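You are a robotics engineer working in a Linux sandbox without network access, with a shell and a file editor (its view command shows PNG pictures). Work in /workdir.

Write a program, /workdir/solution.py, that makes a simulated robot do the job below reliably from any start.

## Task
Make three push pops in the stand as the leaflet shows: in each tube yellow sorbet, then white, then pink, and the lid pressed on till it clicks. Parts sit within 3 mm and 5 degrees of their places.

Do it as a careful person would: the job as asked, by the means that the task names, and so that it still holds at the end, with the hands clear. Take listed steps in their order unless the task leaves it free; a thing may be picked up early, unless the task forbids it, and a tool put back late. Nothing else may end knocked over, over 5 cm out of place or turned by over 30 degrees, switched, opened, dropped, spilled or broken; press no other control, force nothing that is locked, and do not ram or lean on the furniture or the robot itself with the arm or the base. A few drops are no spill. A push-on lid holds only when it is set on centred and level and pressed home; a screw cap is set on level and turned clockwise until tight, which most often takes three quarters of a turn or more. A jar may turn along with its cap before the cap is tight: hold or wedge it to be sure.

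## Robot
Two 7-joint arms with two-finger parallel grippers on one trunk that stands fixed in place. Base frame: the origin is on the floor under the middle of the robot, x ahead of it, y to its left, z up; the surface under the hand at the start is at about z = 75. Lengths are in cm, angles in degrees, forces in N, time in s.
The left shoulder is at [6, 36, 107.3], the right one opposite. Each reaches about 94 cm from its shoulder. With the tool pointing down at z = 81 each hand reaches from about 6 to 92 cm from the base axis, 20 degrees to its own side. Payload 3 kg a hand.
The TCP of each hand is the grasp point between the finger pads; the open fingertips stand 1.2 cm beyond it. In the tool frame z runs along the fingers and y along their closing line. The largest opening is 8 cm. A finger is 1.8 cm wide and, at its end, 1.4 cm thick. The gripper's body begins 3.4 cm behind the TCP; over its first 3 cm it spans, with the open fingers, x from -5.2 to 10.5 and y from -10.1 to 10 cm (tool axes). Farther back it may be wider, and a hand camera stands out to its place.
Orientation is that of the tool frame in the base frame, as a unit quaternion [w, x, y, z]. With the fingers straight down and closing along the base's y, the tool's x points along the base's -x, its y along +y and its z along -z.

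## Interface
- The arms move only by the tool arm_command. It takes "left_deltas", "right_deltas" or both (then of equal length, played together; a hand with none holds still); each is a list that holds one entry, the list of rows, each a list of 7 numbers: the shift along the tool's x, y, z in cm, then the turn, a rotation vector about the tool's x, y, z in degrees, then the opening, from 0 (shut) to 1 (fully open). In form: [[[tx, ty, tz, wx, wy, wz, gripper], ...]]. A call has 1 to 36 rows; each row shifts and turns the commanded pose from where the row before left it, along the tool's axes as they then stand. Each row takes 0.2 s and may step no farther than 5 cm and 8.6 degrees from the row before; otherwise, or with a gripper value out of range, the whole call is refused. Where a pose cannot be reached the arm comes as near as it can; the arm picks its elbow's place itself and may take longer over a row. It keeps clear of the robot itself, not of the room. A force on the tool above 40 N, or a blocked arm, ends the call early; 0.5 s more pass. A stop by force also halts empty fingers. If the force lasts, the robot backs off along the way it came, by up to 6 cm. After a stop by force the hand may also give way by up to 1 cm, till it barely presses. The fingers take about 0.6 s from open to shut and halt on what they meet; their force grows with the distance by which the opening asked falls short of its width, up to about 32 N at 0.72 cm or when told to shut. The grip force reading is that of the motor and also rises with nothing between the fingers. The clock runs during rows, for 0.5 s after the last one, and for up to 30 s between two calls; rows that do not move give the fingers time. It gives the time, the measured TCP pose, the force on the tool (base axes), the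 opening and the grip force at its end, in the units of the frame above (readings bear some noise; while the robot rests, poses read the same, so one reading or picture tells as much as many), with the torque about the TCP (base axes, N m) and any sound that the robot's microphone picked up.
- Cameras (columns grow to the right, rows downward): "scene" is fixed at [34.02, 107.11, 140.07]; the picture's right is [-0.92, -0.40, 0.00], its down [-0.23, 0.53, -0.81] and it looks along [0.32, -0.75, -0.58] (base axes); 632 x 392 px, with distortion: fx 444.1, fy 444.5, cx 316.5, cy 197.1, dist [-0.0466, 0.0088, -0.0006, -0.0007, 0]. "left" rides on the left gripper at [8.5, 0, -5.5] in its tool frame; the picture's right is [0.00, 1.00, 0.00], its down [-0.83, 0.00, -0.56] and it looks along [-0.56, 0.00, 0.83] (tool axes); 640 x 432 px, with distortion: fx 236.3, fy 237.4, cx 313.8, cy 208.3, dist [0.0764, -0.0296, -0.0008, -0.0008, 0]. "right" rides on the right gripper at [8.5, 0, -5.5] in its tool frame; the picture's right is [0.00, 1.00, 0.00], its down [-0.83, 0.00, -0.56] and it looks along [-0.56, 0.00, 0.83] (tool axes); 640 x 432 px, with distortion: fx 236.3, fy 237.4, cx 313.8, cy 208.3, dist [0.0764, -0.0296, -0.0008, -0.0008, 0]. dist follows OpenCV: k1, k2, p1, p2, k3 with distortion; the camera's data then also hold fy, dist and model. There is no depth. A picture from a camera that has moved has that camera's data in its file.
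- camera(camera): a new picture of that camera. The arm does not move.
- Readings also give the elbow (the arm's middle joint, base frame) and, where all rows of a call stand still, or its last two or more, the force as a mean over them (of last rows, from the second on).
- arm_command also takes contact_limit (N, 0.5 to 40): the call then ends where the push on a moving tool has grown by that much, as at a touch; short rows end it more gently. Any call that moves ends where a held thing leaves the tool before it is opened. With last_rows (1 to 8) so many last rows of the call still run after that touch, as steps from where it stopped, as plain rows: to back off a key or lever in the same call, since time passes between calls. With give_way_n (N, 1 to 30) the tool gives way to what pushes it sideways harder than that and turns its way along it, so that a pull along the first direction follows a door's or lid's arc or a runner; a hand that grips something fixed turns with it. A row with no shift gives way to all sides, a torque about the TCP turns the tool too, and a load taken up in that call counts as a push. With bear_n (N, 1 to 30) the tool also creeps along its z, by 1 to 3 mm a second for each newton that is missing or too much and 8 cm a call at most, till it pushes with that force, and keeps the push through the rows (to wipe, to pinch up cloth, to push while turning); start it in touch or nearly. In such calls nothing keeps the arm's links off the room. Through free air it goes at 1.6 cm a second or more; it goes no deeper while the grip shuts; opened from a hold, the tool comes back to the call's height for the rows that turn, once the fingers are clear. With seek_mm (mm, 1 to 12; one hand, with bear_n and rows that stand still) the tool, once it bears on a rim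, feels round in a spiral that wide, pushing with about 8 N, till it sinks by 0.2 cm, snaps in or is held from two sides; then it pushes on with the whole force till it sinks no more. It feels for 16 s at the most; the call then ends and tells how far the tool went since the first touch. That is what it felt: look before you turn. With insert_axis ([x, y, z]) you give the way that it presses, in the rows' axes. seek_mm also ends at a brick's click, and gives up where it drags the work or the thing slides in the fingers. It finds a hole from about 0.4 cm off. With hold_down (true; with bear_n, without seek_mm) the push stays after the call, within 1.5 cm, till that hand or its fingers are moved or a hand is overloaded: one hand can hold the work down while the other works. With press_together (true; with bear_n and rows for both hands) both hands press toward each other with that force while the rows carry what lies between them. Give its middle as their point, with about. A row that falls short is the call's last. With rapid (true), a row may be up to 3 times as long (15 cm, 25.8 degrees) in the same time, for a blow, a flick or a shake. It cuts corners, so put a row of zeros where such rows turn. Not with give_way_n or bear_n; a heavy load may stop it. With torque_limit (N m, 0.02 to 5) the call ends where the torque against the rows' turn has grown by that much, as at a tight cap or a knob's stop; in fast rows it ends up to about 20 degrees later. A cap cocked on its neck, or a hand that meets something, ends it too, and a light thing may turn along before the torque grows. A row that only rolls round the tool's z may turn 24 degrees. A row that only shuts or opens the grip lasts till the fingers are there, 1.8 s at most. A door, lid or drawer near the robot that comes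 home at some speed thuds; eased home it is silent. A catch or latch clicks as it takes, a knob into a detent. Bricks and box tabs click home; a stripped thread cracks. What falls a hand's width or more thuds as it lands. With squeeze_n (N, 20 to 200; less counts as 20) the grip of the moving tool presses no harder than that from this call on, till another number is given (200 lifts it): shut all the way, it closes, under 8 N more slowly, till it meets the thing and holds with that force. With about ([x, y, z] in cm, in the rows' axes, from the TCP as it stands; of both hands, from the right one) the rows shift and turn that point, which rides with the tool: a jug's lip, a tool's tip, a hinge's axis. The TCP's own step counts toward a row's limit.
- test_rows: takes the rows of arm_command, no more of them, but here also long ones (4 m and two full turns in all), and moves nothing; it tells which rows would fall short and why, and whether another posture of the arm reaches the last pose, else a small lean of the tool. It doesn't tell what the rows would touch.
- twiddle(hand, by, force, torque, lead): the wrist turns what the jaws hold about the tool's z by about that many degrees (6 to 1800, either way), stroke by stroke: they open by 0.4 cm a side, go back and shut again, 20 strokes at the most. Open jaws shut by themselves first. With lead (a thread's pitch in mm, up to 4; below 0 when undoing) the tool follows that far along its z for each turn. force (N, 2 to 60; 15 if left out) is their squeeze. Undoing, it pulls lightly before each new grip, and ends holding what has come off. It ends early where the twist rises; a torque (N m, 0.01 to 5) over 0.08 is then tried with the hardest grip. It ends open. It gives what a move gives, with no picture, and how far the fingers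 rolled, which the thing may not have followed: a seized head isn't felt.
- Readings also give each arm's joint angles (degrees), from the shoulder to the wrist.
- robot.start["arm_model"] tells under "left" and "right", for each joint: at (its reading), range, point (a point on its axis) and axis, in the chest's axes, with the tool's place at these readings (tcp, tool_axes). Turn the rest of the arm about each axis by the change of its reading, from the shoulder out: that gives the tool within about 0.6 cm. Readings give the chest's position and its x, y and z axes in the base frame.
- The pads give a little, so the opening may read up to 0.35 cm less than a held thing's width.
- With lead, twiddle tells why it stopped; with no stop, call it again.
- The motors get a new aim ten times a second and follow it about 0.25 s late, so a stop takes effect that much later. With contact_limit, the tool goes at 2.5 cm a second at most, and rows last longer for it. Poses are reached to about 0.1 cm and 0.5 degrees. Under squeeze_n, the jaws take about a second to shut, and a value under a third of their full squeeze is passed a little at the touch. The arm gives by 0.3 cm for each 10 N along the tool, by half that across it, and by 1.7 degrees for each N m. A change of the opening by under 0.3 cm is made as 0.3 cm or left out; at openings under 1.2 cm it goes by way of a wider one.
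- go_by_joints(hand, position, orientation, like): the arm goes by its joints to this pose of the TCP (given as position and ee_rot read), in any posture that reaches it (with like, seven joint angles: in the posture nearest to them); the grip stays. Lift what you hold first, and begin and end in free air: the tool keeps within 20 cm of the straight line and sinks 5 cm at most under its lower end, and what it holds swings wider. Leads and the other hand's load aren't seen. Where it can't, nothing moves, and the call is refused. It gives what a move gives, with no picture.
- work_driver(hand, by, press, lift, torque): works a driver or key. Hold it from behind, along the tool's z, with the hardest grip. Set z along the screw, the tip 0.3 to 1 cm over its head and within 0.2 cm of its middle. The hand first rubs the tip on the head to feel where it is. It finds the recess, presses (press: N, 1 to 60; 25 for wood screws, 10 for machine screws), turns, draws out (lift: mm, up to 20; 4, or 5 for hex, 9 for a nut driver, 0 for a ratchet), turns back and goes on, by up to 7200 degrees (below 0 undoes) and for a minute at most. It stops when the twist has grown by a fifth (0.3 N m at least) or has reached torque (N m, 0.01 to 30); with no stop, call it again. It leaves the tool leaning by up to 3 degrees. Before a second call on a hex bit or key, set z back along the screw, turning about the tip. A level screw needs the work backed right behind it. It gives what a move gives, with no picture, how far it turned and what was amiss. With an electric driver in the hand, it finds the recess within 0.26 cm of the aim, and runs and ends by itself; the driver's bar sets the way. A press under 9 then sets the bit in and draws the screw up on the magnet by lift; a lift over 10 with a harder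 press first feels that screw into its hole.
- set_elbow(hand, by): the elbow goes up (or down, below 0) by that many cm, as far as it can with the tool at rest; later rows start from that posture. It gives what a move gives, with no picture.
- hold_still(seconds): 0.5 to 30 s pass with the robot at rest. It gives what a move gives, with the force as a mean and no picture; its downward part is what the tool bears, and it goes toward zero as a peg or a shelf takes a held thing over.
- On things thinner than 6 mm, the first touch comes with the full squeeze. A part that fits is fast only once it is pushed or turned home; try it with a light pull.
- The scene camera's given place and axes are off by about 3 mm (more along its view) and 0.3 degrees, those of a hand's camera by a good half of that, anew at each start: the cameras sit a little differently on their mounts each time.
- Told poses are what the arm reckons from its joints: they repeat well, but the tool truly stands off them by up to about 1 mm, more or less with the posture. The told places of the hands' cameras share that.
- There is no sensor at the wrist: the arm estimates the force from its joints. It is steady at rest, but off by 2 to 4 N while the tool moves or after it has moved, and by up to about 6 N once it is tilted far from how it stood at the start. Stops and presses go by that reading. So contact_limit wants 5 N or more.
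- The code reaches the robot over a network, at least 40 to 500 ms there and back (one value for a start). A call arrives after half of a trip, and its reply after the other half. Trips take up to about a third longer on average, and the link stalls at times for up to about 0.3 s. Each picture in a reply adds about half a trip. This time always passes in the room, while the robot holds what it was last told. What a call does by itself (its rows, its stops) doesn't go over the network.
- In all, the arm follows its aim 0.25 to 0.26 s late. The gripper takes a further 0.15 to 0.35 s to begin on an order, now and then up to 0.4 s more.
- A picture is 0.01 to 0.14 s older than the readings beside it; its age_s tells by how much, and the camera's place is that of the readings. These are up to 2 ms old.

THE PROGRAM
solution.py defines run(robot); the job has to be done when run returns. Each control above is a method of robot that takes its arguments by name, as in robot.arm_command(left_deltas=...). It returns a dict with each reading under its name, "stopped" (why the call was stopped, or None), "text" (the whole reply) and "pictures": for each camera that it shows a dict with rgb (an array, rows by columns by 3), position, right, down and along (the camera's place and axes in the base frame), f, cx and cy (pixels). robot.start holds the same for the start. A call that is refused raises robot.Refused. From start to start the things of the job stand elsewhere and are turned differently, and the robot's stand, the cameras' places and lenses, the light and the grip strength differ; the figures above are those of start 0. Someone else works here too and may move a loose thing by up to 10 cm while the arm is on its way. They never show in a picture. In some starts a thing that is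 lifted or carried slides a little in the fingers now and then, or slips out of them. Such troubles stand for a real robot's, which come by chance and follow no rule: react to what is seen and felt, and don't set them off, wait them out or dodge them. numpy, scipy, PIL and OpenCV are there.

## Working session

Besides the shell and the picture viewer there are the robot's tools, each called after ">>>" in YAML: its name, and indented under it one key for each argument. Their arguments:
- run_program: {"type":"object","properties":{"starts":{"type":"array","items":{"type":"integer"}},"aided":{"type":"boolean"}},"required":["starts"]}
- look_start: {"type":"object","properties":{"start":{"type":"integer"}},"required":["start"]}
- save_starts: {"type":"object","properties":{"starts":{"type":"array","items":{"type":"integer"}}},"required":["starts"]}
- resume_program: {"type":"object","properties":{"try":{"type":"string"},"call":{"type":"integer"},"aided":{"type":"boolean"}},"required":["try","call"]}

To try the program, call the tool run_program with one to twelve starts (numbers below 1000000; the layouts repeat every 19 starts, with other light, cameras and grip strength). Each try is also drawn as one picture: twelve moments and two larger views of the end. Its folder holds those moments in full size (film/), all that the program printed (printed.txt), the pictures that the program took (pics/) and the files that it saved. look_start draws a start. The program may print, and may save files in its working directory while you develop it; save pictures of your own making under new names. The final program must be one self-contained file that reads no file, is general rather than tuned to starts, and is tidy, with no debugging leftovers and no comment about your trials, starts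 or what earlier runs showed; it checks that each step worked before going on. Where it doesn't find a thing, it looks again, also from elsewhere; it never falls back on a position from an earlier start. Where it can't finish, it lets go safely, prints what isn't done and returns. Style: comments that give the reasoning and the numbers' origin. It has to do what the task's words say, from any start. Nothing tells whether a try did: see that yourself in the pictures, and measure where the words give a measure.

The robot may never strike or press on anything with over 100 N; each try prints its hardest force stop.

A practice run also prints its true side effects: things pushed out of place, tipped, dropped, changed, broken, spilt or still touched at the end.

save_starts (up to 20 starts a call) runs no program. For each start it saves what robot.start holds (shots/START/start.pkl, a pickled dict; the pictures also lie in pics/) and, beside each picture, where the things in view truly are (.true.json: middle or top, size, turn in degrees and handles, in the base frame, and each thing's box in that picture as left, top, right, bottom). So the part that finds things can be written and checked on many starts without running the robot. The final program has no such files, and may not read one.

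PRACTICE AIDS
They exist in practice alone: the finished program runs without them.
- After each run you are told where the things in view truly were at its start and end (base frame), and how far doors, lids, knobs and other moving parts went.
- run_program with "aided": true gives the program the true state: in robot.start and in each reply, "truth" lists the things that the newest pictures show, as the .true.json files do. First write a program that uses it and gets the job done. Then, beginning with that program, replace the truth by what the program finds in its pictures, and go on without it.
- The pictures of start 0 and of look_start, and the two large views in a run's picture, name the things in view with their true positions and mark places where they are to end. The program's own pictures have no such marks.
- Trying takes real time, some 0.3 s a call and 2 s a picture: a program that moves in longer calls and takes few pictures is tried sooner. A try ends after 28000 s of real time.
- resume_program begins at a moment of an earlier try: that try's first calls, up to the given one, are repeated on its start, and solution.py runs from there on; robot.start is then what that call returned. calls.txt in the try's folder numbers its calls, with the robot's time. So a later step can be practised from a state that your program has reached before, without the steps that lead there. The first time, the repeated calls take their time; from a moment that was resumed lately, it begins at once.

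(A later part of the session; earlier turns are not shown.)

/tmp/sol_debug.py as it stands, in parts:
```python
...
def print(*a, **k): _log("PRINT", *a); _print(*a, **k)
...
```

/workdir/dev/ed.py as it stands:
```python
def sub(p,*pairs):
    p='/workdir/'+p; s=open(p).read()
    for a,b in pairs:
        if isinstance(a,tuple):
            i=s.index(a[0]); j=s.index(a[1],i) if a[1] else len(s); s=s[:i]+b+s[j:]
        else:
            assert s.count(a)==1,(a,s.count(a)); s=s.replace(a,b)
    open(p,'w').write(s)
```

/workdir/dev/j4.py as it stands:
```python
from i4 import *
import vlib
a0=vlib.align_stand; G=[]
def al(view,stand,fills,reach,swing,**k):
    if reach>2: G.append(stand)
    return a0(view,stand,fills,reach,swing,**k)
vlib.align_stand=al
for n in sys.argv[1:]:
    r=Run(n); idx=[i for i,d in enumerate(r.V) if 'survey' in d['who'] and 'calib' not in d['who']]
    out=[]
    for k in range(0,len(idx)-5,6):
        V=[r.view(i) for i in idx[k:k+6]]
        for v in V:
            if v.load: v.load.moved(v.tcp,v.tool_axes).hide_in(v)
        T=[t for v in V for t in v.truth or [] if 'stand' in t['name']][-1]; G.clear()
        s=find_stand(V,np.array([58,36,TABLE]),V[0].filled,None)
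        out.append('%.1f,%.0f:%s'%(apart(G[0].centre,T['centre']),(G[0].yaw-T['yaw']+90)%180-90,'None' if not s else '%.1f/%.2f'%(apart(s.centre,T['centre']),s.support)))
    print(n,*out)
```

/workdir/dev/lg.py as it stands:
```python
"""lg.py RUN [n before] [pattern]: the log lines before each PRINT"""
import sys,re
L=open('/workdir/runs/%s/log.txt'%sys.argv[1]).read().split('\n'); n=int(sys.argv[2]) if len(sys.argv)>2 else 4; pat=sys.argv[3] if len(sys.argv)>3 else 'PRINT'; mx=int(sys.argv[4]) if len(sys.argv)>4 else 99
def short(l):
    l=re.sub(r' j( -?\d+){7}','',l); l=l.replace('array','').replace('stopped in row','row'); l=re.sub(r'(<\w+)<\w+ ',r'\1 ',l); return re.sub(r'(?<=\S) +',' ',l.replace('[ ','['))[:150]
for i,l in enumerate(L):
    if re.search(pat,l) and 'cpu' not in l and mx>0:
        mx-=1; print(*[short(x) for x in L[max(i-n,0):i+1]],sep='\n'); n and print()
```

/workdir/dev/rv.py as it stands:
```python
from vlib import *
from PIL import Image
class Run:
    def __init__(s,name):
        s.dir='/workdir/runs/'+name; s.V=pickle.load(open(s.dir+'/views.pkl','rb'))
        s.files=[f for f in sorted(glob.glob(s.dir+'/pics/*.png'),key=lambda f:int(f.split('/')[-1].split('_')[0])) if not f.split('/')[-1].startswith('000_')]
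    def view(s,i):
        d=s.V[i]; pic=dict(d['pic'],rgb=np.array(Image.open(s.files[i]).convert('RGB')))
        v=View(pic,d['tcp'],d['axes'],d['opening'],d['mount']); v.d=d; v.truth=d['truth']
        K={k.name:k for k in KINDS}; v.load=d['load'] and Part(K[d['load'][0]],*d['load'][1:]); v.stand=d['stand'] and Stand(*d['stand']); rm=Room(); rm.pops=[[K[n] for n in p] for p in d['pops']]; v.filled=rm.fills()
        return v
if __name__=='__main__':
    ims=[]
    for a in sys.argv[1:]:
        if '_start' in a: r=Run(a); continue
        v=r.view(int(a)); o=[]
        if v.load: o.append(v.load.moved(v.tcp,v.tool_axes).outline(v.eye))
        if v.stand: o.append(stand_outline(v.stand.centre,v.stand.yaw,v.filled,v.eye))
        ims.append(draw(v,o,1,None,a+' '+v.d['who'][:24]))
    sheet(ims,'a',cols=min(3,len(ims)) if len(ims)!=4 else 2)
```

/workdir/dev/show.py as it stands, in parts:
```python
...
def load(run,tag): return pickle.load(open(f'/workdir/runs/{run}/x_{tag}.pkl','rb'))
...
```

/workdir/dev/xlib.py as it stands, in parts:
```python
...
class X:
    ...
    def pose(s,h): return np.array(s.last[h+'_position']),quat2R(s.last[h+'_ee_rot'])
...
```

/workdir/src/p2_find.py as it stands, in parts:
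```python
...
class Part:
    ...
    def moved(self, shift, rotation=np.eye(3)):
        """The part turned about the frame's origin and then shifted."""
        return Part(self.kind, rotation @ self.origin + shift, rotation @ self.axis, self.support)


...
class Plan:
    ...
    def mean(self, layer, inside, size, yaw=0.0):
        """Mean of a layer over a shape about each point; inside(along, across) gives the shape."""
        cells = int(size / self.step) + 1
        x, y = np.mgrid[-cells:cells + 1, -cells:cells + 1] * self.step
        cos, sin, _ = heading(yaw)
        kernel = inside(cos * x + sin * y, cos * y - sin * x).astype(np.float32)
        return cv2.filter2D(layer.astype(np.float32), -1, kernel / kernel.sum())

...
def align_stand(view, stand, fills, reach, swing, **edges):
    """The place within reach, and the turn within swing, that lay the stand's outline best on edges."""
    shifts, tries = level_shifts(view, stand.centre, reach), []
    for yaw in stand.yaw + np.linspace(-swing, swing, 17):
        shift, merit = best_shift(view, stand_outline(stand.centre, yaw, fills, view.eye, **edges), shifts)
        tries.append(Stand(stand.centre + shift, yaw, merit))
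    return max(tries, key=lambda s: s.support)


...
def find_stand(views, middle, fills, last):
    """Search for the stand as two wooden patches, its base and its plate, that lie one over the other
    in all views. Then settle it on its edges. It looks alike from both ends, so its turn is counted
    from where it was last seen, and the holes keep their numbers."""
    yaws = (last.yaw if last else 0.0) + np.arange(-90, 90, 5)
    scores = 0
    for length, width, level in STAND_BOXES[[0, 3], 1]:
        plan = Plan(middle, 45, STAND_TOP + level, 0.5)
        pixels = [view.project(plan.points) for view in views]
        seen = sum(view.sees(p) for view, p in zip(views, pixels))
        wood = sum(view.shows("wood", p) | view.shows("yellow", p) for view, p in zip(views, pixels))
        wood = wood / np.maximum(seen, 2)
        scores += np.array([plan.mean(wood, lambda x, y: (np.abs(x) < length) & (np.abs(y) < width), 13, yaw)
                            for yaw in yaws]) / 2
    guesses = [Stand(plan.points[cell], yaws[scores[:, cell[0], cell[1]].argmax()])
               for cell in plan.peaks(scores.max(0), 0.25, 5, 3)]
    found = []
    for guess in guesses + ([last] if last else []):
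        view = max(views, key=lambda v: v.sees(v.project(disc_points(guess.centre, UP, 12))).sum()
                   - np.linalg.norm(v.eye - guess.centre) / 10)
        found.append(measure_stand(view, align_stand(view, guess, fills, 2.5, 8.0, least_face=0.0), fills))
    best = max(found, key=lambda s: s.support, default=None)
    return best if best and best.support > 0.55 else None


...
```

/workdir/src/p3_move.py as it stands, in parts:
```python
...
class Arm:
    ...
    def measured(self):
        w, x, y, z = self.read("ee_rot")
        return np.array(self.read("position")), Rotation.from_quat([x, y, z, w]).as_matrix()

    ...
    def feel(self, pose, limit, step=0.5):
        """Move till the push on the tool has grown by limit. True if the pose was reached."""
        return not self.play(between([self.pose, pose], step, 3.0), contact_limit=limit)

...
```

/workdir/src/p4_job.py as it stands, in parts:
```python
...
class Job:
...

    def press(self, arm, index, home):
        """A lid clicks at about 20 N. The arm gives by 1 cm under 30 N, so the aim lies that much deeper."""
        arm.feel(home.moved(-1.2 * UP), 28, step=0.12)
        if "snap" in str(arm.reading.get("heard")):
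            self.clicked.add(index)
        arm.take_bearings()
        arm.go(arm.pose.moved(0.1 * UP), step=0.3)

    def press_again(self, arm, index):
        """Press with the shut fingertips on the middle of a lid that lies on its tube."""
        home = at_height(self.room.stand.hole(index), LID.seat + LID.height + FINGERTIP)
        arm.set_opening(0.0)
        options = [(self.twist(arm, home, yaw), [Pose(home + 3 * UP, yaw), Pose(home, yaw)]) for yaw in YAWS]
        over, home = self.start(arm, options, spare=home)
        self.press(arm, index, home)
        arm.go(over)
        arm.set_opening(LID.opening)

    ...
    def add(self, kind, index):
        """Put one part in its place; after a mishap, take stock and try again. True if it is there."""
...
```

```bash
cd /workdir/dev; python3 - <<'E'
from ed import sub
sub('src/p2_find.py',
("    for yaw in stand.yaw + np.linspace(-swing, swing, 17):","    for yaw in stand.yaw + np.arange(-swing, swing + 0.1, min(swing / 8, 1.0)):"),
("align_stand(view, guess, fills, 2.5, 8.0, least_face=0.0)","align_stand(view, guess, fills, 3.5, 16.0, least_face=0.0)"))
E
sed -i "s/out.append('%.1f,%.0f:%s'%(apart(G\[0\].centre,T\['centre'\]),(G\[0\].yaw-T\['yaw'\]+90)%180-90,/out.append('%s'%(/" j4.py
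time python3 j4.py 022_start{6,3,5,7} > /tmp/a.txt & python3 j4.py 022_start{8,9,10} 021_start{2,8} 019_start{1,2}; wait; cat /tmp/a.txt
python3 lg.py 022_start5 5 "fell short|met something" ; python3 lg.py 022_start8 4 "fell short" 2
```

```text
022_start8 0.3/0.90 0.0/0.82 0.1/0.70 0.1/0.83 0.0/0.83 0.1/0.81
022_start9 0.4/0.83 0.1/0.85 0.1/0.83 0.3/0.73 0.2/0.66
022_start10 0.0/0.93 0.1/0.87
021_start2 0.2/0.82 0.2/0.93 0.3/0.85 0.2/0.74 0.2/0.86
021_start8 0.3/0.90 0.1/0.80 0.1/0.75 0.1/0.70 0.1/0.83 0.1/0.64 0.0/0.83 0.1/0.82 0.1/0.65 0.0/0.83
019_start1 0.1/0.93 0.0/0.81 0.1/0.82 0.0/0.84 0.1/0.80 0.1/0.81
019_start2 0.2/0.80 0.2/0.86 0.3/0.85 0.2/0.76 0.2/0.87 0.1/0.83
022_start6 0.0/0.84 0.2/0.82 0.1/0.80 0.0/0.78 0.1/0.85 0.1/0.78 0.0/0.77 0.1/0.85 0.0/0.83 0.0/0.76 0.1/0.85 0.1/0.81 0.1/0.74 0.2/0.84 0.0/0.77 0.1/0.73 0.1/0.84 0.0/0.78 0.2/0.84 0.3/0.71 0.0/0.81 0.0/0.70 0.2/0.83 0.1/0.78 0.1/0.72 0.1/0.85 0.1/0.79 0.0/0.73 0.1/0.84 0.0/0.81 0.1/0.70 0.2/0.84 0.0/0.79
022_start3 0.2/0.91
022_start5 0.3/0.87 0.2/0.80 0.1/0.84 0.2/0.82
022_start7 0.0/0.92 0.2/0.71
 666.0 LOOK 118 sight<take [86.67 59.68 83.19] yaw -0 lean 25
 666.0 sight lid [87.04 59.94 75.14] d [-0.02 0.09 0.14] s 0.88 err [0.04 -0.16 0.09] tilt 0
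 668.0 LOOK 119 sight<take [86.58 59.75 78.93] yaw -0 lean 25
 668.0 sight lid [87.01 59.95 75.1 ] d [-0.03 0.02 -0.05] s 0.88 err [0.01 -0.15 0.05] tilt 0
 671.0 play feel<take 6 [86.58, 59.76, 76.58] F [1.4, -0.2, 1.1] w 7.01 0.1 row 6 (left hand): the force on the tool changed 
 671.0 PRINT lid for place 3, attempt 1: the fingers met something on the way to the lid

 728.3 stand [59.04 29.83] 28.4 s 0.85 ('err', ([0.04, -0.07]))
 730.1 play go<come_to_mouth 1 [65.22, 33.61, 92.44] F [-1.2, 2.6, -0.1] w 5.25 41.0 
 735.3 play feel<press 22 [65.33, 33.71, 90.98] F [-2.3, 0.6, 21.8] w 5.25 41.2 snap
 736.4 play go<press 1 [65.33, 33.72, 90.98] F [-1.4, 0.6, 19.8] w 5.25 40.7 
 738.9 play set_opening<let_go 1 [65.38, 33.78, 90.99] F [0.8, 1.7, -2.2] w 7.03 0.1 
 740.3 PRINT lid for place 3, attempt 2: the left arm stopped: it fell short

 634.2 play set_opening<let_go 1 [55.09, 33.43, 90.52] F [-1.2, 1.3, 0.8] w 7.03 0.0 
 637.0 LOOK 121 rise<in_place [60.18 30.75 97.21] yaw -27 lean 0
 637.0 seated lid 0.15 err [-0.04 -0. -0.05] tilt 0
 637.0 === ADD lid 1
 640.0 PRINT lid for place 2, attempt 1: the left arm stopped: it fell short

 691.0 play go<come_to_mouth 1 [55.27, 26.16, 92.01] F [-1.1, 1.3, 0.3] w 5.25 25.9 
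 696.2 play feel<press 22 [55.38, 26.01, 90.51] F [-7.2, 1.4, 24.2] w 5.25 26.0 snap
 697.1 play go<press 1 [55.38, 26.01, 90.51] F [-7.1, 1.3, 24.2] w 5.25 25.8 
 699.4 play set_opening<let_go 1 [55.34, 26.02, 90.52] F [-0.8, 1.5, 0.7] w 7.06 0.0 
 700.7 PRINT lid for place 2, attempt 2: the left arm stopped: it fell short

real	1m24.965s
user	1m23.404s
sys	0m0.808s
```

```bash
cd /workdir/dev; for s in 3 5 7 8 9 10; do echo == $s; grep -A5 "feel<press" ../runs/022_start$s/log.txt | grep -E "play|LOOK|PRINT" | sed -E 's/ j( -?[0-9]+){7}//; s/ +/ /g; s/<[a-z_<]+ / /' | cut -c1-130 | head -8; done
```

```text
== 3
 434.2 play feel 22 [50.2, 35.9, 90.53] F [0.5, 0.6, 5.3] w 5.23 42.0 stopped in row 21 (left hand): the force on the tool changed
 435.0 play go 1 [50.09, 35.89, 90.52] F [2.2, 0.4, 2.2] w 5.23 41.5 
 436.0 play set_opening 1 [50.1, 36.0, 90.53] F [1.1, -0.5, 1.2] w 7.02 0.1 
 438.3 LOOK 101 rise [55.6 38.76 98.12] yaw 27 lean 0
 457.6 play feel 22 [49.64, 28.47, 90.55] F [-0.2, -0.7, 4.6] w 5.26 41.9 stopped in row 22 (left hand): the force on the tool cha
 458.4 play go 1 [49.59, 28.48, 90.55] F [2.5, -2.4, 1.1] w 5.26 41.8 
 459.6 play set_opening 1 [49.53, 28.51, 90.62] F [0.8, -0.6, 0.8] w 6.96 0.1 
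 461.9 LOOK 107 rise [55.24 31.37 98.16] yaw 28 lean 0
== 5
 622.5 play feel 22 [52.44, 26.35, 90.58] F [-1.1, 1.6, 1.6] w 5.21 41.1 stopped in row 22 (left hand): the force on the tool chan
 623.5 play go 1 [52.39, 26.31, 90.6] F [0.8, 1.9, -0.5] w 5.21 40.8 
 625.0 play set_opening 1 [52.37, 26.32, 90.59] F [-0.6, 1.5, -1.3] w 6.99 0.0 
 628.1 LOOK 111 rise [57.5 23.04 98.08] yaw -32 lean 0
 655.5 play feel 22 [58.73, 29.91, 90.4] F [-0.9, 2.2, 0.5] w 5.23 40.9 stopped in row 22 (left hand): the force on the tool chang
 656.5 play go 1 [58.65, 29.91, 90.42] F [1.1, 2.2, 0.0] w 5.23 40.1 
 658.0 play set_opening 1 [58.61, 29.88, 90.43] F [-0.1, -0.3, -1.3] w 7.01 0.0 
 661.2 LOOK 117 rise [64.79 28.02 98.17] yaw -16 lean 0
== 7
 628.7 play feel 22 [57.66, 34.22, 90.65] F [-1.2, 0.4, 3.8] w 5.26 40.4 stopped in row 22 (left hand): the force on the tool chan
 629.8 play go 1 [57.61, 34.25, 90.67] F [-0.3, -0.6, 1.6] w 5.26 41.5 
 631.3 play set_opening 1 [57.62, 34.25, 90.67] F [-0.4, -0.3, 1.2] w 6.98 0.0 
 634.5 LOOK 108 rise [62.97 31.3 98.11] yaw -29 lean 0
 659.7 play feel 22 [57.89, 26.7, 90.73] F [-1.8, 1.0, 1.9] w 5.26 40.8 stopped in row 21 (left hand): the force on the tool chang
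 660.8 play go 1 [57.87, 26.65, 90.75] F [-0.6, 0.8, -0.3] w 5.26 40.9 
 662.3 play set_opening 1 [57.88, 26.66, 90.75] F [-1.2, 0.9, -0.1] w 6.98 0.1 
 665.5 LOOK 114 rise [63.01 29.95 98.03] yaw 32 lean 0
== 8
 631.0 play feel 22 [55.1, 33.45, 90.51] F [-4.7, 2.6, 21.6] w 5.25 25.4 snap
 632.0 play go 1 [55.1, 33.43, 90.51] F [-2.6, 3.1, 18.6] w 5.21 25.6 
 634.2 play set_opening 1 [55.09, 33.43, 90.52] F [-1.2, 1.3, 0.8] w 7.03 0.0 
 637.0 LOOK 121 rise [60.18 30.75 97.21] yaw -27 lean 0
 696.2 play feel 22 [55.38, 26.01, 90.51] F [-7.2, 1.4, 24.2] w 5.25 26.0 snap
 697.1 play go 1 [55.38, 26.01, 90.51] F [-7.1, 1.3, 24.2] w 5.25 25.8 
 699.4 play set_opening 1 [55.34, 26.02, 90.52] F [-0.8, 1.5, 0.7] w 7.06 0.0 
 700.7 PRINT lid for place 2, attempt 2: the left arm stopped: it fell short
== 9
 721.5 play feel 22 [48.23, 24.38, 90.88] F [-2.0, -0.7, 0.4] w 5.24 34.5 stopped in row 22 (left hand): the force on the tool cha
 722.5 play go 1 [48.09, 24.42, 90.94] F [0.0, -1.1, -2.8] w 5.24 34.4 
 723.9 play set_opening 1 [48.14, 24.41, 91.0] F [0.1, -0.2, -1.4] w 7.05 0.1 
 726.8 LOOK 131 rise [54.13 24.52 98.24] yaw 0 lean 0
 749.8 play feel 22 [51.83, 30.92, 90.69] F [-0.6, 1.4, 0.4] w 5.26 35.1 stopped in row 21 (left hand): the force on the tool chan
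 750.8 play go 1 [51.74, 30.93, 90.69] F [0.7, 0.7, -2.3] w 5.24 34.9 
 752.2 play set_opening 1 [51.73, 30.93, 90.69] F [-0.2, 1.3, -2.7] w 6.95 0.0 
 755.1 LOOK 137 rise [57.6 32.62 98.07] yaw 16 lean 0
== 10
 543.8 play feel 22 [58.95, 42.31, 90.88] F [-0.3, 0.2, 4.6] w 5.2 40.9 stopped in row 22 (left hand): the force on the tool chang
 544.5 play go 1 [58.82, 42.34, 90.89] F [-0.2, -1.0, 1.9] w 5.2 41.0 
 545.6 play set_opening 1 [58.83, 42.33, 90.89] F [-0.3, -0.7, 1.2] w 6.99 0.0 
 548.1 LOOK 110 rise [64.15 40.45 98.09] yaw -20 lean 0
 567.3 play feel 22 [59.87, 34.94, 90.58] F [-1.9, -0.7, 3.5] w 5.27 40.9 stopped in row 22 (left hand): the force on the tool cha
 568.1 play go 1 [59.81, 34.88, 90.57] F [1.1, -0.8, 0.9] w 5.27 41.2 
 569.3 play set_opening 1 [59.77, 34.89, 90.62] F [-1.3, -0.3, -0.2] w 6.97 0.0 
 571.6 LOOK 116 rise [64.56 38.88 98.14] yaw 40 lean 0
```

```bash
cd /workdir/dev; python3 - <<'E'
from ed import sub
sub('src/p4_job.py',
(("    def press(self, arm, index, home):","    def press_again"),
'''    def press(self, arm, index, home):
        """A lid clicks at about 20 N. Under 28 N the arm gives by up to 1.6 cm, so the aim lies deeper."""
        arm.feel(home.moved(-2.0 * UP), 28, step=0.12)
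        if "snap" in str(arm.reading.get("heard")):
            self.clicked.add(index)
        arm.go(arm.pose.at(arm.measured()[0][2] + 0.1), step=0.3)

'''))
E
python3 lg.py 022_start9 9 "missed" ; python3 lg.py 022_start6 9 "missed"
```

```text
  86.2 LOOK 14 sight_load<sight_stand [48.18 24.37 103.85] yaw -59 lean 10
  86.2 held tube [3.63 0.05 3.91] ax 42.3 d [-0.14 0.05 -0.3 ] s 0.59 err [-0.05 0.05 0.11] tilt 31
  86.2 stand [51.72 30.96] 60.5 s 0.86 ('err', ([-0.18, 0.16]))
  93.7 play feel<put_tube 16 [48.21, 24.3, 95.93] F [2.1, -0.2, -0.1] w 4.69 35.2 
  93.7 LOOK 15 sight_load<put_tube [48.21 24.3 95.93] yaw -59 lean 42
  93.7 held tube [3.72 0.04 3.96] ax 41.7 d [-0.05 0.04 -0.26] s 0.75 err [-0.09 0.1 0. ] tilt 1
  93.7 hole [48.11 24.39 82.8 ] ('d', ([0.08, -0.03]), ([-0.04, 0.09]))
  97.8 play feel<put_tube 16 [48.34, 24.25, 95.07] F [1.1, 1.1, -1.3] w 4.69 34.9 row 3 (left hand): the force on the tool changed 
  99.0 play go<put_tube 1 [48.07, 24.21, 96.02] F [1.2, 0.5, 0.2] w 4.69 35.4 
  99.0 PRINT tube for place 1, attempt 1: the stick missed its hole

 285.9 LOOK 45 sight_load<sight_stand [55.61 37.39 103.97] yaw -60 lean 10
 285.9 held tube [3.72 0.02 4.11] ax 42.5 d [-0.05 0.02 -0.04] s 0.45 err [-0.06 0.02 -0.07] tilt 31
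 285.9 stand [51.71 30.8 ] 60.6 s 0.70 ('err', ([-0.19, 0. ]))
 293.5 play feel<put_tube 16 [55.5, 37.27, 96.15] F [1.3, 0.4, -1.7] w 4.69 34.9 
 293.5 LOOK 46 sight_load<put_tube [55.5 37.27 96.15] yaw -60 lean 43
 293.5 held tube [3.78 0.03 3.99] ax 41.7 d [0.01 0.03 -0.16] s 0.66 err [-0.09 0.1 0.05] tilt 1
 293.5 hole [55.52 37.37 82.8 ] ('d', ([0.12, 0.04]), ([-0.13, 0.07]))
 298.0 play feel<put_tube 16 [55.64, 37.25, 94.7] F [-0.7, 0.0, -1.7] w 4.69 35.0 row 3 (left hand): the force on the tool changed 
 298.9 play go<put_tube 1 [55.59, 37.07, 96.07] F [0.4, 1.1, -2.9] w 4.69 35.4 
 298.9 PRINT tube for place 3, attempt 1: the stick missed its hole

  81.1 LOOK 14 sight_load<sight_stand [62.42 32.17 104.2 ] yaw 28 lean 10
  81.1 held tube [3.72 0.09 4.21] ax 42.1 d [0.01 0.09 -0.02] s 0.78 err [0.04 -0.02 0.08] tilt 32
  81.1 stand [64.03 24.87] -77.4 s 0.95 ('err', ([0.13, -0.03]))
  88.7 play feel<put_tube 16 [62.56, 32.13, 96.27] F [-0.3, 0.9, 1.2] w 4.72 30.8 
  88.7 LOOK 15 sight_load<put_tube [62.56 32.13 96.27] yaw 28 lean 42
  88.7 held tube [3.69 0.1 4.22] ax 42.1 d [-0.02 0.1 -0.01] s 0.68 err [-0.01 -0.02 0.07] tilt 0
  88.7 hole [62.32 32.18 82.8 ] ('d', ([-0.07, -0.01]), ([0.11, -0.03]))
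  95.3 play feel<put_tube 16 [62.49, 32.06, 95.25] F [-1.6, 0.6, 1.4] w 4.72 31.2 row 3 (left hand): the force on the tool changed 
  96.3 play go<put_tube 1 [62.24, 32.04, 96.22] F [-1.5, 0.5, 0.6] w 4.72 30.7 
  96.3 PRINT tube for place 1, attempt 1: the stick missed its hole
```

```bash
cd /workdir/dev; python3 - <<'E'
import pickle,glob
f=glob.glob('/workdir/runs/00[3-7]*/x_*.pkl')[0]; d=pickle.load(open(f,'rb')); print(list(d['reply'])); print(d['reply'].get('text','')[:300])
from i4 import *
# camera pose at the picture versus the arm reading before it
for n in ('022_start9','022_start6'):
    r=Run(n); E=[]
    for d in r.V:
        if d['side']!='left': continue
        E.append((np.array(d['pic']['position'])-d['tcp'])@d['axes'])
    E=np.array(E); print(n,E.mean(0),E.std(0),np.abs(E-np.median(E,0)).max(0))
E
```

```text
['stopped', 'text', 'taken']
taken
022_start9 [ 8.495  0.012 -5.475] [0.025 0.027 0.037] [0.071 0.098 0.139]
022_start6 [ 8.501  0.009 -5.475] [0.033 0.037 0.036] [0.132 0.242 0.143]
```

```bash
cd /workdir; ls; cat build.sh; wc -l src/*.py; cat src/p0_head.py
```

```text
build.sh
dev
pics
runs
shots
solution.py
src
src_old
src_v2
src_v3
start0
truth.py
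view
#!/bin/sh
# usage: build.sh [debug]
cd /workdir
python3 - "$1" <<'P'
import glob,sys
s='\n\n\n'.join(open(f).read().strip('\n') for f in sorted(glob.glob('src/p[0-9]*.py')))+'\n'
if sys.argv[1]=='debug': s+=open('dev/debug.py').read()
open('solution.py','w').write(s)
compile(s,'solution.py','exec'); print(len(s.splitlines()),'lines')
P
  174 src/p0_head.py
  270 src/p1_view.py
  336 src/p2_find.py
  304 src/p3_move.py
  449 src/p4_job.py
 1533 total
"""Make three push pops: tubes into the stand, then yellow, white and pink sorbet, then the lids.

Lengths are in cm, angles in degrees, forces in N. The sizes of the parts and of the hand were
measured from close-up pictures. Where things lie comes only from the hand cameras, at run time.
"""
import heapq
from contextlib import suppress
from dataclasses import dataclass, replace
from functools import cached_property
from itertools import combinations

import cv2
import numpy as np
from scipy import ndimage
from scipy.spatial.transform import Rotation

# ---------------------------------------------------------------------------------------------
# The parts
# ---------------------------------------------------------------------------------------------
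TABLE = 75.0
UP = np.array([0.0, 0.0, 1.0])

# The stand as boxes (low and high corner) about the middle of its top face: base, end walls, plate.
STAND_TOP = TABLE + 7.8
STAND_BOXES = np.array([[[-11.5, -5.5, -7.8], [11.5, 5.5, -4.8]],
                        [[-11.3, -3.0, -4.8], [-10.1, 3.0, -1.0]],
                        [[10.1, -3.0, -4.8], [11.3, 3.0, -1.0]],
                        [[-11.5, -4.0, -1.0], [11.5, 4.0, 0.0]]])
HOLE_PITCH, HOLE_RADIUS = 7.5, 0.46

# A tube is a white stick under a clear cup. Its origin is the middle of the cup's underside, and
# its axis points to the mouth. A profile lists (height, radius) of a turned shape.
STICK, STICK_RADIUS, CUP, TUBE_RADIUS = 6.8, 0.4, 7.4, 2.36
PISTON_TOP, PISTON_RADIUS = 0.5, 2.19  # the white disc in the cup that the sorbet rests on
STICK_PROFILE = ((-STICK, 0.13), (-STICK + 0.5, STICK_RADIUS), (0.0, STICK_RADIUS))
CUP_PROFILE = ((0.0, TUBE_RADIUS), (CUP, TUBE_RADIUS))
MOUTH = STAND_TOP + CUP

LEAFLET_WIDTH, LEAFLET_HEIGHT, LEAFLET_LEAN = 42.0, 30.0, 30.0


@dataclass(frozen=True)
class Kind:
    """A kind of part. The origin of a disc (a sorbet round or a lid) is the middle of its underside."""
    name: str
    colour: str
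    profile: tuple
    lift: float                       # the rack or the tray may hold it this much above the table
    seat: float                       # the height of its origin when it is in its place
    opening: float                    # the jaws pass it at this opening and still miss its neighbours

    @property
    def height(self):
        return self.profile[-1][0]

    @property
    def radius(self):
        return max(radius for _, radius in self.profile)

    @property
    def rests_at(self):
        """The height of a loose part's origin, to within half its lift. Tubes lie on their sides."""
        return TABLE + self.lift / 2 + (self.radius if self is TUBE else 0.0)


ROUND = 2.15                          # the thickness of a sorbet round
ROUND_PROFILE = ((0.0, 1.9), (0.2, 2.1), (ROUND - 0.2, 2.1), (ROUND, 1.9))
LID_PROFILE = ((0.0, 2.65), (1.2, 2.65), (1.3, 2.55))
TUBE = Kind("tube", "white", STICK_PROFILE + CUP_PROFILE, lift=0.6, seat=STAND_TOP, opening=5.8)
SORBETS = tuple(Kind(colour + " sorbet", colour, ROUND_PROFILE, lift=0.4,
                     seat=STAND_TOP + PISTON_TOP + layer * ROUND, opening=5.6)
                for layer, colour in enumerate(("yellow", "white", "pink")))
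LID = Kind("lid", "teal", LID_PROFILE, lift=0.0, seat=MOUTH - 1.1, opening=7.0)
KINDS = (TUBE, *SORBETS, LID)         # in the leaflet's order

# Hues as (log red/green, log blue/green) once the grey table is balanced to zero. Such ratios
# hardly change between light and shade. "white" takes in all greys; brightness tells them apart.
HUES = {"white": (0.02, -0.03), "wood": (0.23, -0.34), "yellow": (0.2, -0.9),
        "pink": (0.8, 0.28), "teal": (-0.75, 0.0)}


# ---------------------------------------------------------------------------------------------
# Geometry
# ---------------------------------------------------------------------------------------------
def unit(v):
    return v / np.maximum(np.linalg.norm(v, axis=-1, keepdims=True), 1e-9)


def turn(axis, angle):
    return Rotation.from_rotvec(np.multiply(axis, angle), degrees=True).as_matrix()


def heading(yaw):
    return np.array([np.cos(np.radians(yaw)), np.sin(np.radians(yaw)), 0.0])


def bearing(v):
    return np.degrees(np.arctan2(v[1], v[0]))


def wrap(angle):
    return (angle + 180.0) % 360.0 - 180.0


def at_height(point, z):
    return np.array([point[0], point[1], z])


def apart(a, b):
    """Distance between two points as seen from above."""
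    return float(np.hypot(a[0] - b[0], a[1] - b[1]))


def attitude(yaw, lean, roll=0.0):
    """Tool axes. With all angles 0 the fingers point down and the camera is on the robot's side.
    Lean swings the fingers away from the camera's side; roll tips their closing line."""
    return Rotation.from_euler("ZYX", [yaw, -lean, roll], degrees=True).as_matrix() * [-1, 1, -1]


def corners(low, high):
    return np.array([[x, y, z] for x in (low[0], high[0]) for y in (low[1], high[1])
                     for z in (low[2], high[2])], float)


def grid(low, high, step):
    """Points of a regular grid that spans a box, its faces included."""
    spans = [np.linspace(a, b, int(np.ceil(abs(b - a) / step)) + 1) for a, b in zip(low, high)]
    return np.stack(np.meshgrid(*spans, indexing="ij"), -1)


def box_distance(points, origin, axes, low, high):
    """Signed distance of points from a box that is given in a frame of its own."""
    local = (points - origin) @ axes
    return beyond(np.maximum(np.subtract(low, local), np.subtract(local, high)))


def cylinder_distance(points, origin, axis, radius, length):
    along = (points - origin) @ axis
    across = np.linalg.norm(points - origin - along[..., None] * axis, axis=-1)
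    return beyond(np.stack([across - radius, np.maximum(-along, along - length)], -1))


def beyond(excess):
    return np.linalg.norm(np.maximum(excess, 0), axis=-1) + np.minimum(excess.max(-1), 0)


# ---------------------------------------------------------------------------------------------
# The hand, in the tool frame
# ---------------------------------------------------------------------------------------------
MAX_OPENING, FINGERTIP, FINGER_HALF_WIDTH = 8.0, 1.2, 0.9
# Sections of a finger: z, and its inner and outer face beyond half the opening.
FINGER = ((FINGERTIP, 0.0, 1.4), (-0.6, 0.0, 1.4), (-0.9, 0.5, 1.65), (-2.3, 0.9, 2.6), (-3.4, 1.0, 2.8))
HAND_BOXES = (((-2.6, -10.2, -11.0), (2.6, 10.2, -3.4)),      # body
              ((-5.7, -1.8, -8.3), (-2.6, 1.8, -4.3)),        # the box on its back
              ((2.6, -1.5, -8.5), (8.8, 1.5, -4.5)),          # camera and bracket
              ((8.8, -1.5, -8.5), (10.6, 1.5, -6.0)),
              ((-4.5, -9.5, -14.0), (4.5, 9.5, -11.0)),       # flange with its knob
              ((-6.0, -6.0, -28.0), (6.0, 6.0, -14.0)))       # wrist
HAND_POINTS = np.concatenate([grid(low, high, 2.0).reshape(-1, 3) for low, high in HAND_BOXES])


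def finger_pieces(opening):
    """Corners of the convex pieces that make up the two fingers."""
    return [np.array([[x, side * (opening / 2 + y), z] for z, *faces in pair for y in faces
                      for x in (-FINGER_HALF_WIDTH, 0.0, FINGER_HALF_WIDTH)])
            for pair in zip(FINGER, FINGER[1:]) for side in (1, -1)]


def fingertip_drop(lean):
    """How far the lowest corner of a fingertip hangs below the TCP."""
    cos, sin, _ = heading(abs(lean))
    return FINGERTIP * cos + FINGER_HALF_WIDTH * sin
```

```bash
cd /workdir; cat src/p3_move.py
```

```text
# ---------------------------------------------------------------------------------------------
# Moving an arm
# ---------------------------------------------------------------------------------------------
class Mishap(Exception):
    """A step did not work, or cannot be done as things stand."""


@dataclass(eq=False)
class Pose:
    position: np.ndarray
    yaw: float
    lean: float = 0.0
    roll: float = 0.0

    @property
    def angles(self):
        return np.array([self.yaw, self.lean, self.roll])

    @cached_property
    def axes(self):
        return attitude(*self.angles)

    def moved(self, shift):
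        return replace(self, position=self.position + shift)

    def at(self, z):
        return replace(self, position=at_height(self.position, z))

    def above(self, z):
        return self.at(max(z, self.position[2]))


def between(poses, step, rate):
    """The poses along a way, after its first, at most step cm and rate degrees apart."""
    way = []
    for a, b in zip(poses, poses[1:]):
        shift, swing = b.position - a.position, b.angles - a.angles
        count = int(np.ceil(max(np.linalg.norm(shift) / step, np.linalg.norm(swing) / rate) - 1e-3))
        way += [Pose(a.position + s * shift, *(a.angles + s * swing)) for s in np.linspace(0, 1, count + 1)[1:]]
    return way


class Arm:
    """One arm: its readings, the pose it was last told, and what it holds."""

    MOST_ROWS, LINK_RADIUS = 36, 7.0
    # From the arm's model: the last joint lies 20.7 cm behind the TCP and 8.8 cm beside the wrist
    # joint, which can be 24 to 71.5 cm from the shoulder. The forearm points 12 degrees under the
    # line from elbow to wrist, and the hand bends up against it by 33 degrees at most.
    FLANGE, WRIST_OFFSET, WRIST_REACH = 20.7, 8.8, (24.0, 71.5)
    UPPER_ARM, FOREARM, FOREARM_KINK, MOST_BEND = 32.7, 39.3, 12.1, 33.0

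    def __init__(self, robot, side):
        self.robot, self.side, self.reading = robot, side, robot.start
        model = robot.start["arm_model"][side]
        self.shoulder = robot.start["chest position"] + np.dot(model["point"][0], robot.start["chest axes"])
        sense = -np.sign(np.dot(model["axis"][-1], model["tool_axes"][2]))
        self.twists = np.sort(sense * np.array(model["range"][-1]))
        self.rest = self.read("joint angles")
        self.mount = np.zeros(6)      # correction of the camera's told place
        self.opening = MAX_OPENING
        self.grasp = self.load = None  # the part in the fingers, in the tool frame: as taken and as last seen
        self.take_bearings()

    def read(self, name):
        return self.reading[f"{self.side}_{name}"]

    def measured(self):
        w, x, y, z = self.read("ee_rot")
        return np.array(self.read("position")), Rotation.from_quat([x, y, z, w]).as_matrix()

    def take_bearings(self):
        """Rows count from the commanded pose, which after a stop is where the tool got to."""
        self.aim = position, axes = self.measured()
        yaw, pitch, roll = Rotation.from_matrix(axes * [-1, 1, -1]).as_euler("ZYX", degrees=True)
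        self.pose = self.unwound(Pose(position, yaw, -pitch, roll))

    def azimuth(self, position):
        return bearing(position - self.shoulder)

    def unwound(self, pose):
        """The same pose with its yaw counted so that the last joint need not pass its stops."""
        middle = self.azimuth(pose.position) + self.twists.mean()
        return replace(pose, yaw=middle + wrap(pose.yaw - middle))

    def wrist(self, pose):
        along = pose.axes[:, 2]
        flange = pose.position - self.FLANGE * along
        toward = self.shoulder - flange
        return flange + self.WRIST_OFFSET * unit(toward - (toward @ along) * along)

    def slack(self, pose):
        """How far a pose is inside the arm's limits: in cm of stretch, with 3 cm of folding,
        4 degrees of the wrist's bend or 10 of its twist counting as much as 1."""
        offset = self.wrist(pose) - self.shoulder
        stretch, out = np.linalg.norm(offset), unit(offset * [1, 1, 0])
        at_wrist = (stretch ** 2 + self.FOREARM ** 2 - self.UPPER_ARM ** 2) / (2 * stretch * self.FOREARM)
        forearm = np.degrees(np.arcsin(offset[2] / stretch) - np.arccos(min(at_wrist, 1.0))) - self.FOREARM_KINK
        bend = wrap(bearing([pose.axes[:, 2] @ out, pose.axes[2, 2]]) - forearm)
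        twist = pose.yaw - self.azimuth(pose.position)
        return min((stretch - self.WRIST_REACH[0]) / 3, self.WRIST_REACH[1] - stretch, (self.MOST_BEND - bend) / 4 - 1,
                   (twist - self.twists[0]) / 10 - 1, (self.twists[1] - twist) / 10 - 1)

    def rows(self, way):
        position, axes = self.aim
        rows = []
        for pose in way:
            rotation = Rotation.from_matrix(axes.T @ pose.axes).as_rotvec(degrees=True)
            rows.append(np.r_[(pose.position - position) @ axes, rotation, self.opening / MAX_OPENING].tolist())
            position, axes = pose.position, pose.axes
        return {f"{self.side}_deltas": [rows]}

    def can(self, poses):
        """Ask the robot whether the arm can pass these poses."""
        way = between([self.pose, *poses], 30, 30)
        if not 0 < len(way) <= self.MOST_ROWS:
            return not way
        try:
            return f"{self.side} hand would fall short" not in self.robot.test_rows(**self.rows(way))
        except self.robot.Refused:
            return False

    def play(self, way, **options):
        """Run one row for each pose. Returns why the arm stopped short, or None."""
        for first in range(0, len(way), self.MOST_ROWS):
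            piece = way[first:first + self.MOST_ROWS]
            self.reading = self.robot.arm_command(**self.rows(piece), **options)
            self.pose, self.aim = piece[-1], (piece[-1].position, piece[-1].axes)
            stop = self.reading["stopped"] or ("out of reach" in self.reading["text"] and "out of reach")
            if stop:
                self.take_bearings()
                return stop
        return None

    def go(self, *poses, step=3.5):
        """Move through free air."""
        way = between([self.pose, *poses], step, 7.0)
        stop = self.play(way)
        for _ in range(3):
            # A call also ends when the load has merely slid, or has just been let go of. Then carry on.
            if stop and "held thing" in stop and (self.load is None or self.holds(self.load.kind)):
                gaps = [np.linalg.norm(np.r_[pose.position - self.pose.position, pose.angles - self.pose.angles])
                        for pose in way]
                stop = self.play(between([self.pose, *way[np.argmin(gaps):]], step, 7.0))
        if way and not stop and np.linalg.norm(self.measured()[0] - way[-1].position) > 1.0:
            self.take_bearings()
            stop = "it fell short"
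        if stop:
            raise Mishap(f"the {self.side} arm stopped: {stop}")

    def feel(self, pose, limit, step=0.5):
        """Move till the push on the tool has grown by limit. True if the pose was reached."""
        return not self.play(between([self.pose, pose], step, 3.0), contact_limit=limit)

    def set_opening(self, opening):
        """A single still row lasts till the fingers are there and lets them close without overshoot."""
        if opening != self.opening:
            self.opening = opening
            self.play([self.pose])

    def close_to(self, width):
        """The jaws travel by whole millimetres. If that leaves them wider than asked, they are sent
        on by their least step of 0.3 cm, which crushes soft food. So ask for a little more than
        the nearest width that they can reach."""
        now = self.read("gripper_width")
        self.set_opening(width and now - round(now - width, 1) + 0.03)

    def holds(self, kind):
        """Whether the jaws press, and stand as wide as such a part, less what their pads give.
        Empty jaws at rest read up to 0.3 N."""
        return self.read("grip_force") > 0.4 and abs(self.read("gripper_width") - 2 * kind.radius) < 0.4

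    def elbow_out(self):
        return abs(self.read("joint angles")[2]) > 40

    def straighten(self):
        """Go back to the elbow-up posture of the start, at the present pose."""
        with suppress(self.robot.Refused):
            self.reading = self.robot.go_by_joints(hand=self.side, position=self.read("position"),
                                                   orientation=self.read("ee_rot"), like=self.rest)
        self.take_bearings()

    def look(self):
        picture = self.robot.camera(camera=self.side)["pictures"][self.side]
        return View(picture, *self.measured(), self.read("gripper_width"), self.mount)

    def carried(self, pose):
        """The load in the base frame when the tool is at a pose."""
        return self.load.moved(pose.position, pose.axes)

    def grasped(self, part):
        """A part of the room in the tool frame."""
        position, axes = self.measured()
        return part.moved(-position).moved(0.0, axes.T)

    def hull(self, pose):
        """Points of the hand behind the fingers, and of the forearm's middle line. The elbow stays
        up, so the straight line to the shoulder is the forearm's lowest course."""
        wrist = self.wrist(pose)
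        forearm = wrist + np.arange(0, 25, 4)[:, None] * unit(self.shoulder - wrist)
        return pose.position + HAND_POINTS @ pose.axes.T, forearm


# ---------------------------------------------------------------------------------------------
# The room as far as it is known, and ways through it
# ---------------------------------------------------------------------------------------------
class Room:
    def __init__(self):
        self.stand = self.leaflet = None
        self.loose = []               # the parts that still lie about
        self.pops = [[], [], []]      # the kinds that are in place at each hole
        self.bare = None              # a plan of the table and the radius of bare table at each point

    def fills(self):
        """How high over each hole the view is blocked: by the piston, the sorbet or the lid."""
        return [0.0 if not pop else PISTON_TOP if pop[-1] is TUBE else pop[-1].seat + pop[-1].height - STAND_TOP
                for pop in self.pops]

    def standing(self):
        """The tubes in the stand and the lids on them."""
        return [Part(kind, at_height(self.stand.hole(i), kind.seat), UP) for i, pop in enumerate(self.pops)
                for kind in (TUBE, LID) if kind in pop]

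    def screen(self, view):
        """Leave the leaflet's drawings and what is in the stand out of a search for loose parts."""
        if self.leaflet:
            view.hide(self.leaflet.corners())
        for box in STAND_BOXES[[0, 3]]:
            view.hide(self.stand.centre + grid(*box, 3).reshape(-1, 3) @ turn(UP, self.stand.yaw).T)
        for part in self.standing():
            part.hide_in(view)
        return view

    def distance(self, points, spare=None):
        """Distance of points from the nearest thing on the table, but for one that is to be touched."""
        gaps = [np.full(len(points), np.inf)]
        if self.stand:
            gaps += [box_distance(points, self.stand.centre, turn(UP, self.stand.yaw), *box) for box in STAND_BOXES]
        if self.leaflet:
            gaps.append(box_distance(points, self.leaflet.foot, self.leaflet.axes(),
                                     (-0.7, -LEAFLET_WIDTH / 2 - 1, 0), (15, LEAFLET_WIDTH / 2 + 1, LEAFLET_HEIGHT)))
        gaps += [part.distance(points) for part in self.loose + self.standing()
                 if spare is None or apart(part.origin, spare) > 2]
        return np.min(gaps, axis=0)

    def clearance(self, arm, poses, opening, spare=None):
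        """The least room to spare for the arm at some poses; below 0 if it comes too near."""
        hand, forearm = (np.concatenate(v) for v in zip(*map(arm.hull, poses)))
        fingers = np.concatenate([p.position + np.concatenate(finger_pieces(opening)) @ p.axes.T for p in poses])
        # Where the table is not bare, the tray's rim or the rack may stand up to 1.3 cm high.
        low = hand[hand[:, 2] < TABLE + 2.0]
        if len(low) and (low[:, 2] < TABLE + 0.7 + 1.3 * (self.bare_radius(low) < 0.5)).any():
            return -1.0
        return min(self.distance(fingers, spare).min() * 2, self.distance(hand, spare).min() - 0.6,
                   self.distance(forearm).min() - arm.LINK_RADIUS, forearm[:, 2].min() - TABLE - arm.LINK_RADIUS)

    def bare_radius(self, points):
        plan, radii = self.bare
        cells = (points - plan.points[0, 0])[:, :2].T / plan.step
        return ndimage.map_coordinates(radii, cells, order=1)

    def route(self, arm, goal):
        """A way from the arm's pose to a goal, or None: up, across and down, no higher than needed.
        Far out only some attitudes are in reach, so there it may have to swing in to turn."""
        opening = max(arm.opening, arm.read("gripper_width"))
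        for height in TABLE + np.array([0, 15, 22, 27, 32]):
            for radius in (np.inf, 68, 56):
                ends = [pose.above(height) for pose in (arm.pose, goal)]
                inner = [pose.moved(min(radius - apart(pose.position, arm.shoulder), 0)
                                    * heading(arm.azimuth(pose.position))) for pose in ends]
                across = [ends[0], *between([ends[0], *inner, ends[1]], 3.0, 12.0)]
                if min(arm.slack(pose) for pose in across) < min(arm.slack(arm.pose), 0):
                    continue
                room = self.clearance(arm, across, opening)
                if arm.load:
                    room = min(room, self.distance(np.concatenate([arm.carried(p).points() for p in across])).min())
                if room > 1.5:
                    return [ends[0], *inner, ends[1], goal]
        return None

    def choose(self, arm, options, opening, spare=None):
        """Of some manoeuvres, each a cost and the poses to pass, take the cheapest that the arm can
        reach and that keeps clear. Returns the way to its first pose, and its poses."""
        queue = []
        for cost, poses in options:
            first = arm.unwound(poses[0])
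            poses = [replace(pose, yaw=pose.yaw + first.yaw - poses[0].yaw) for pose in poses]
            slack = min(arm.slack(pose) for pose in poses)
            if slack > 0:
                queue.append((cost + 8 * max(2.5 - slack, 0), len(queue), False, poses))
        heapq.heapify(queue)
        while queue:                  # the dear checks are made only for what is still the cheapest
            cost, number, clear, poses = heapq.heappop(queue)
            if clear:
                way = self.route(arm, poses[0])
                if way and arm.can(way + poses[1:]):
                    return way, poses
            else:
                room = self.clearance(arm, [poses[0], *between(poses, 2.0, 12.0)], opening, spare)
                if room > 0:
                    heapq.heappush(queue, (cost + 30 * max(1.2 - room, 0), number, True, poses))
        raise Mishap(f"the {arm.side} arm has no clear way")
```

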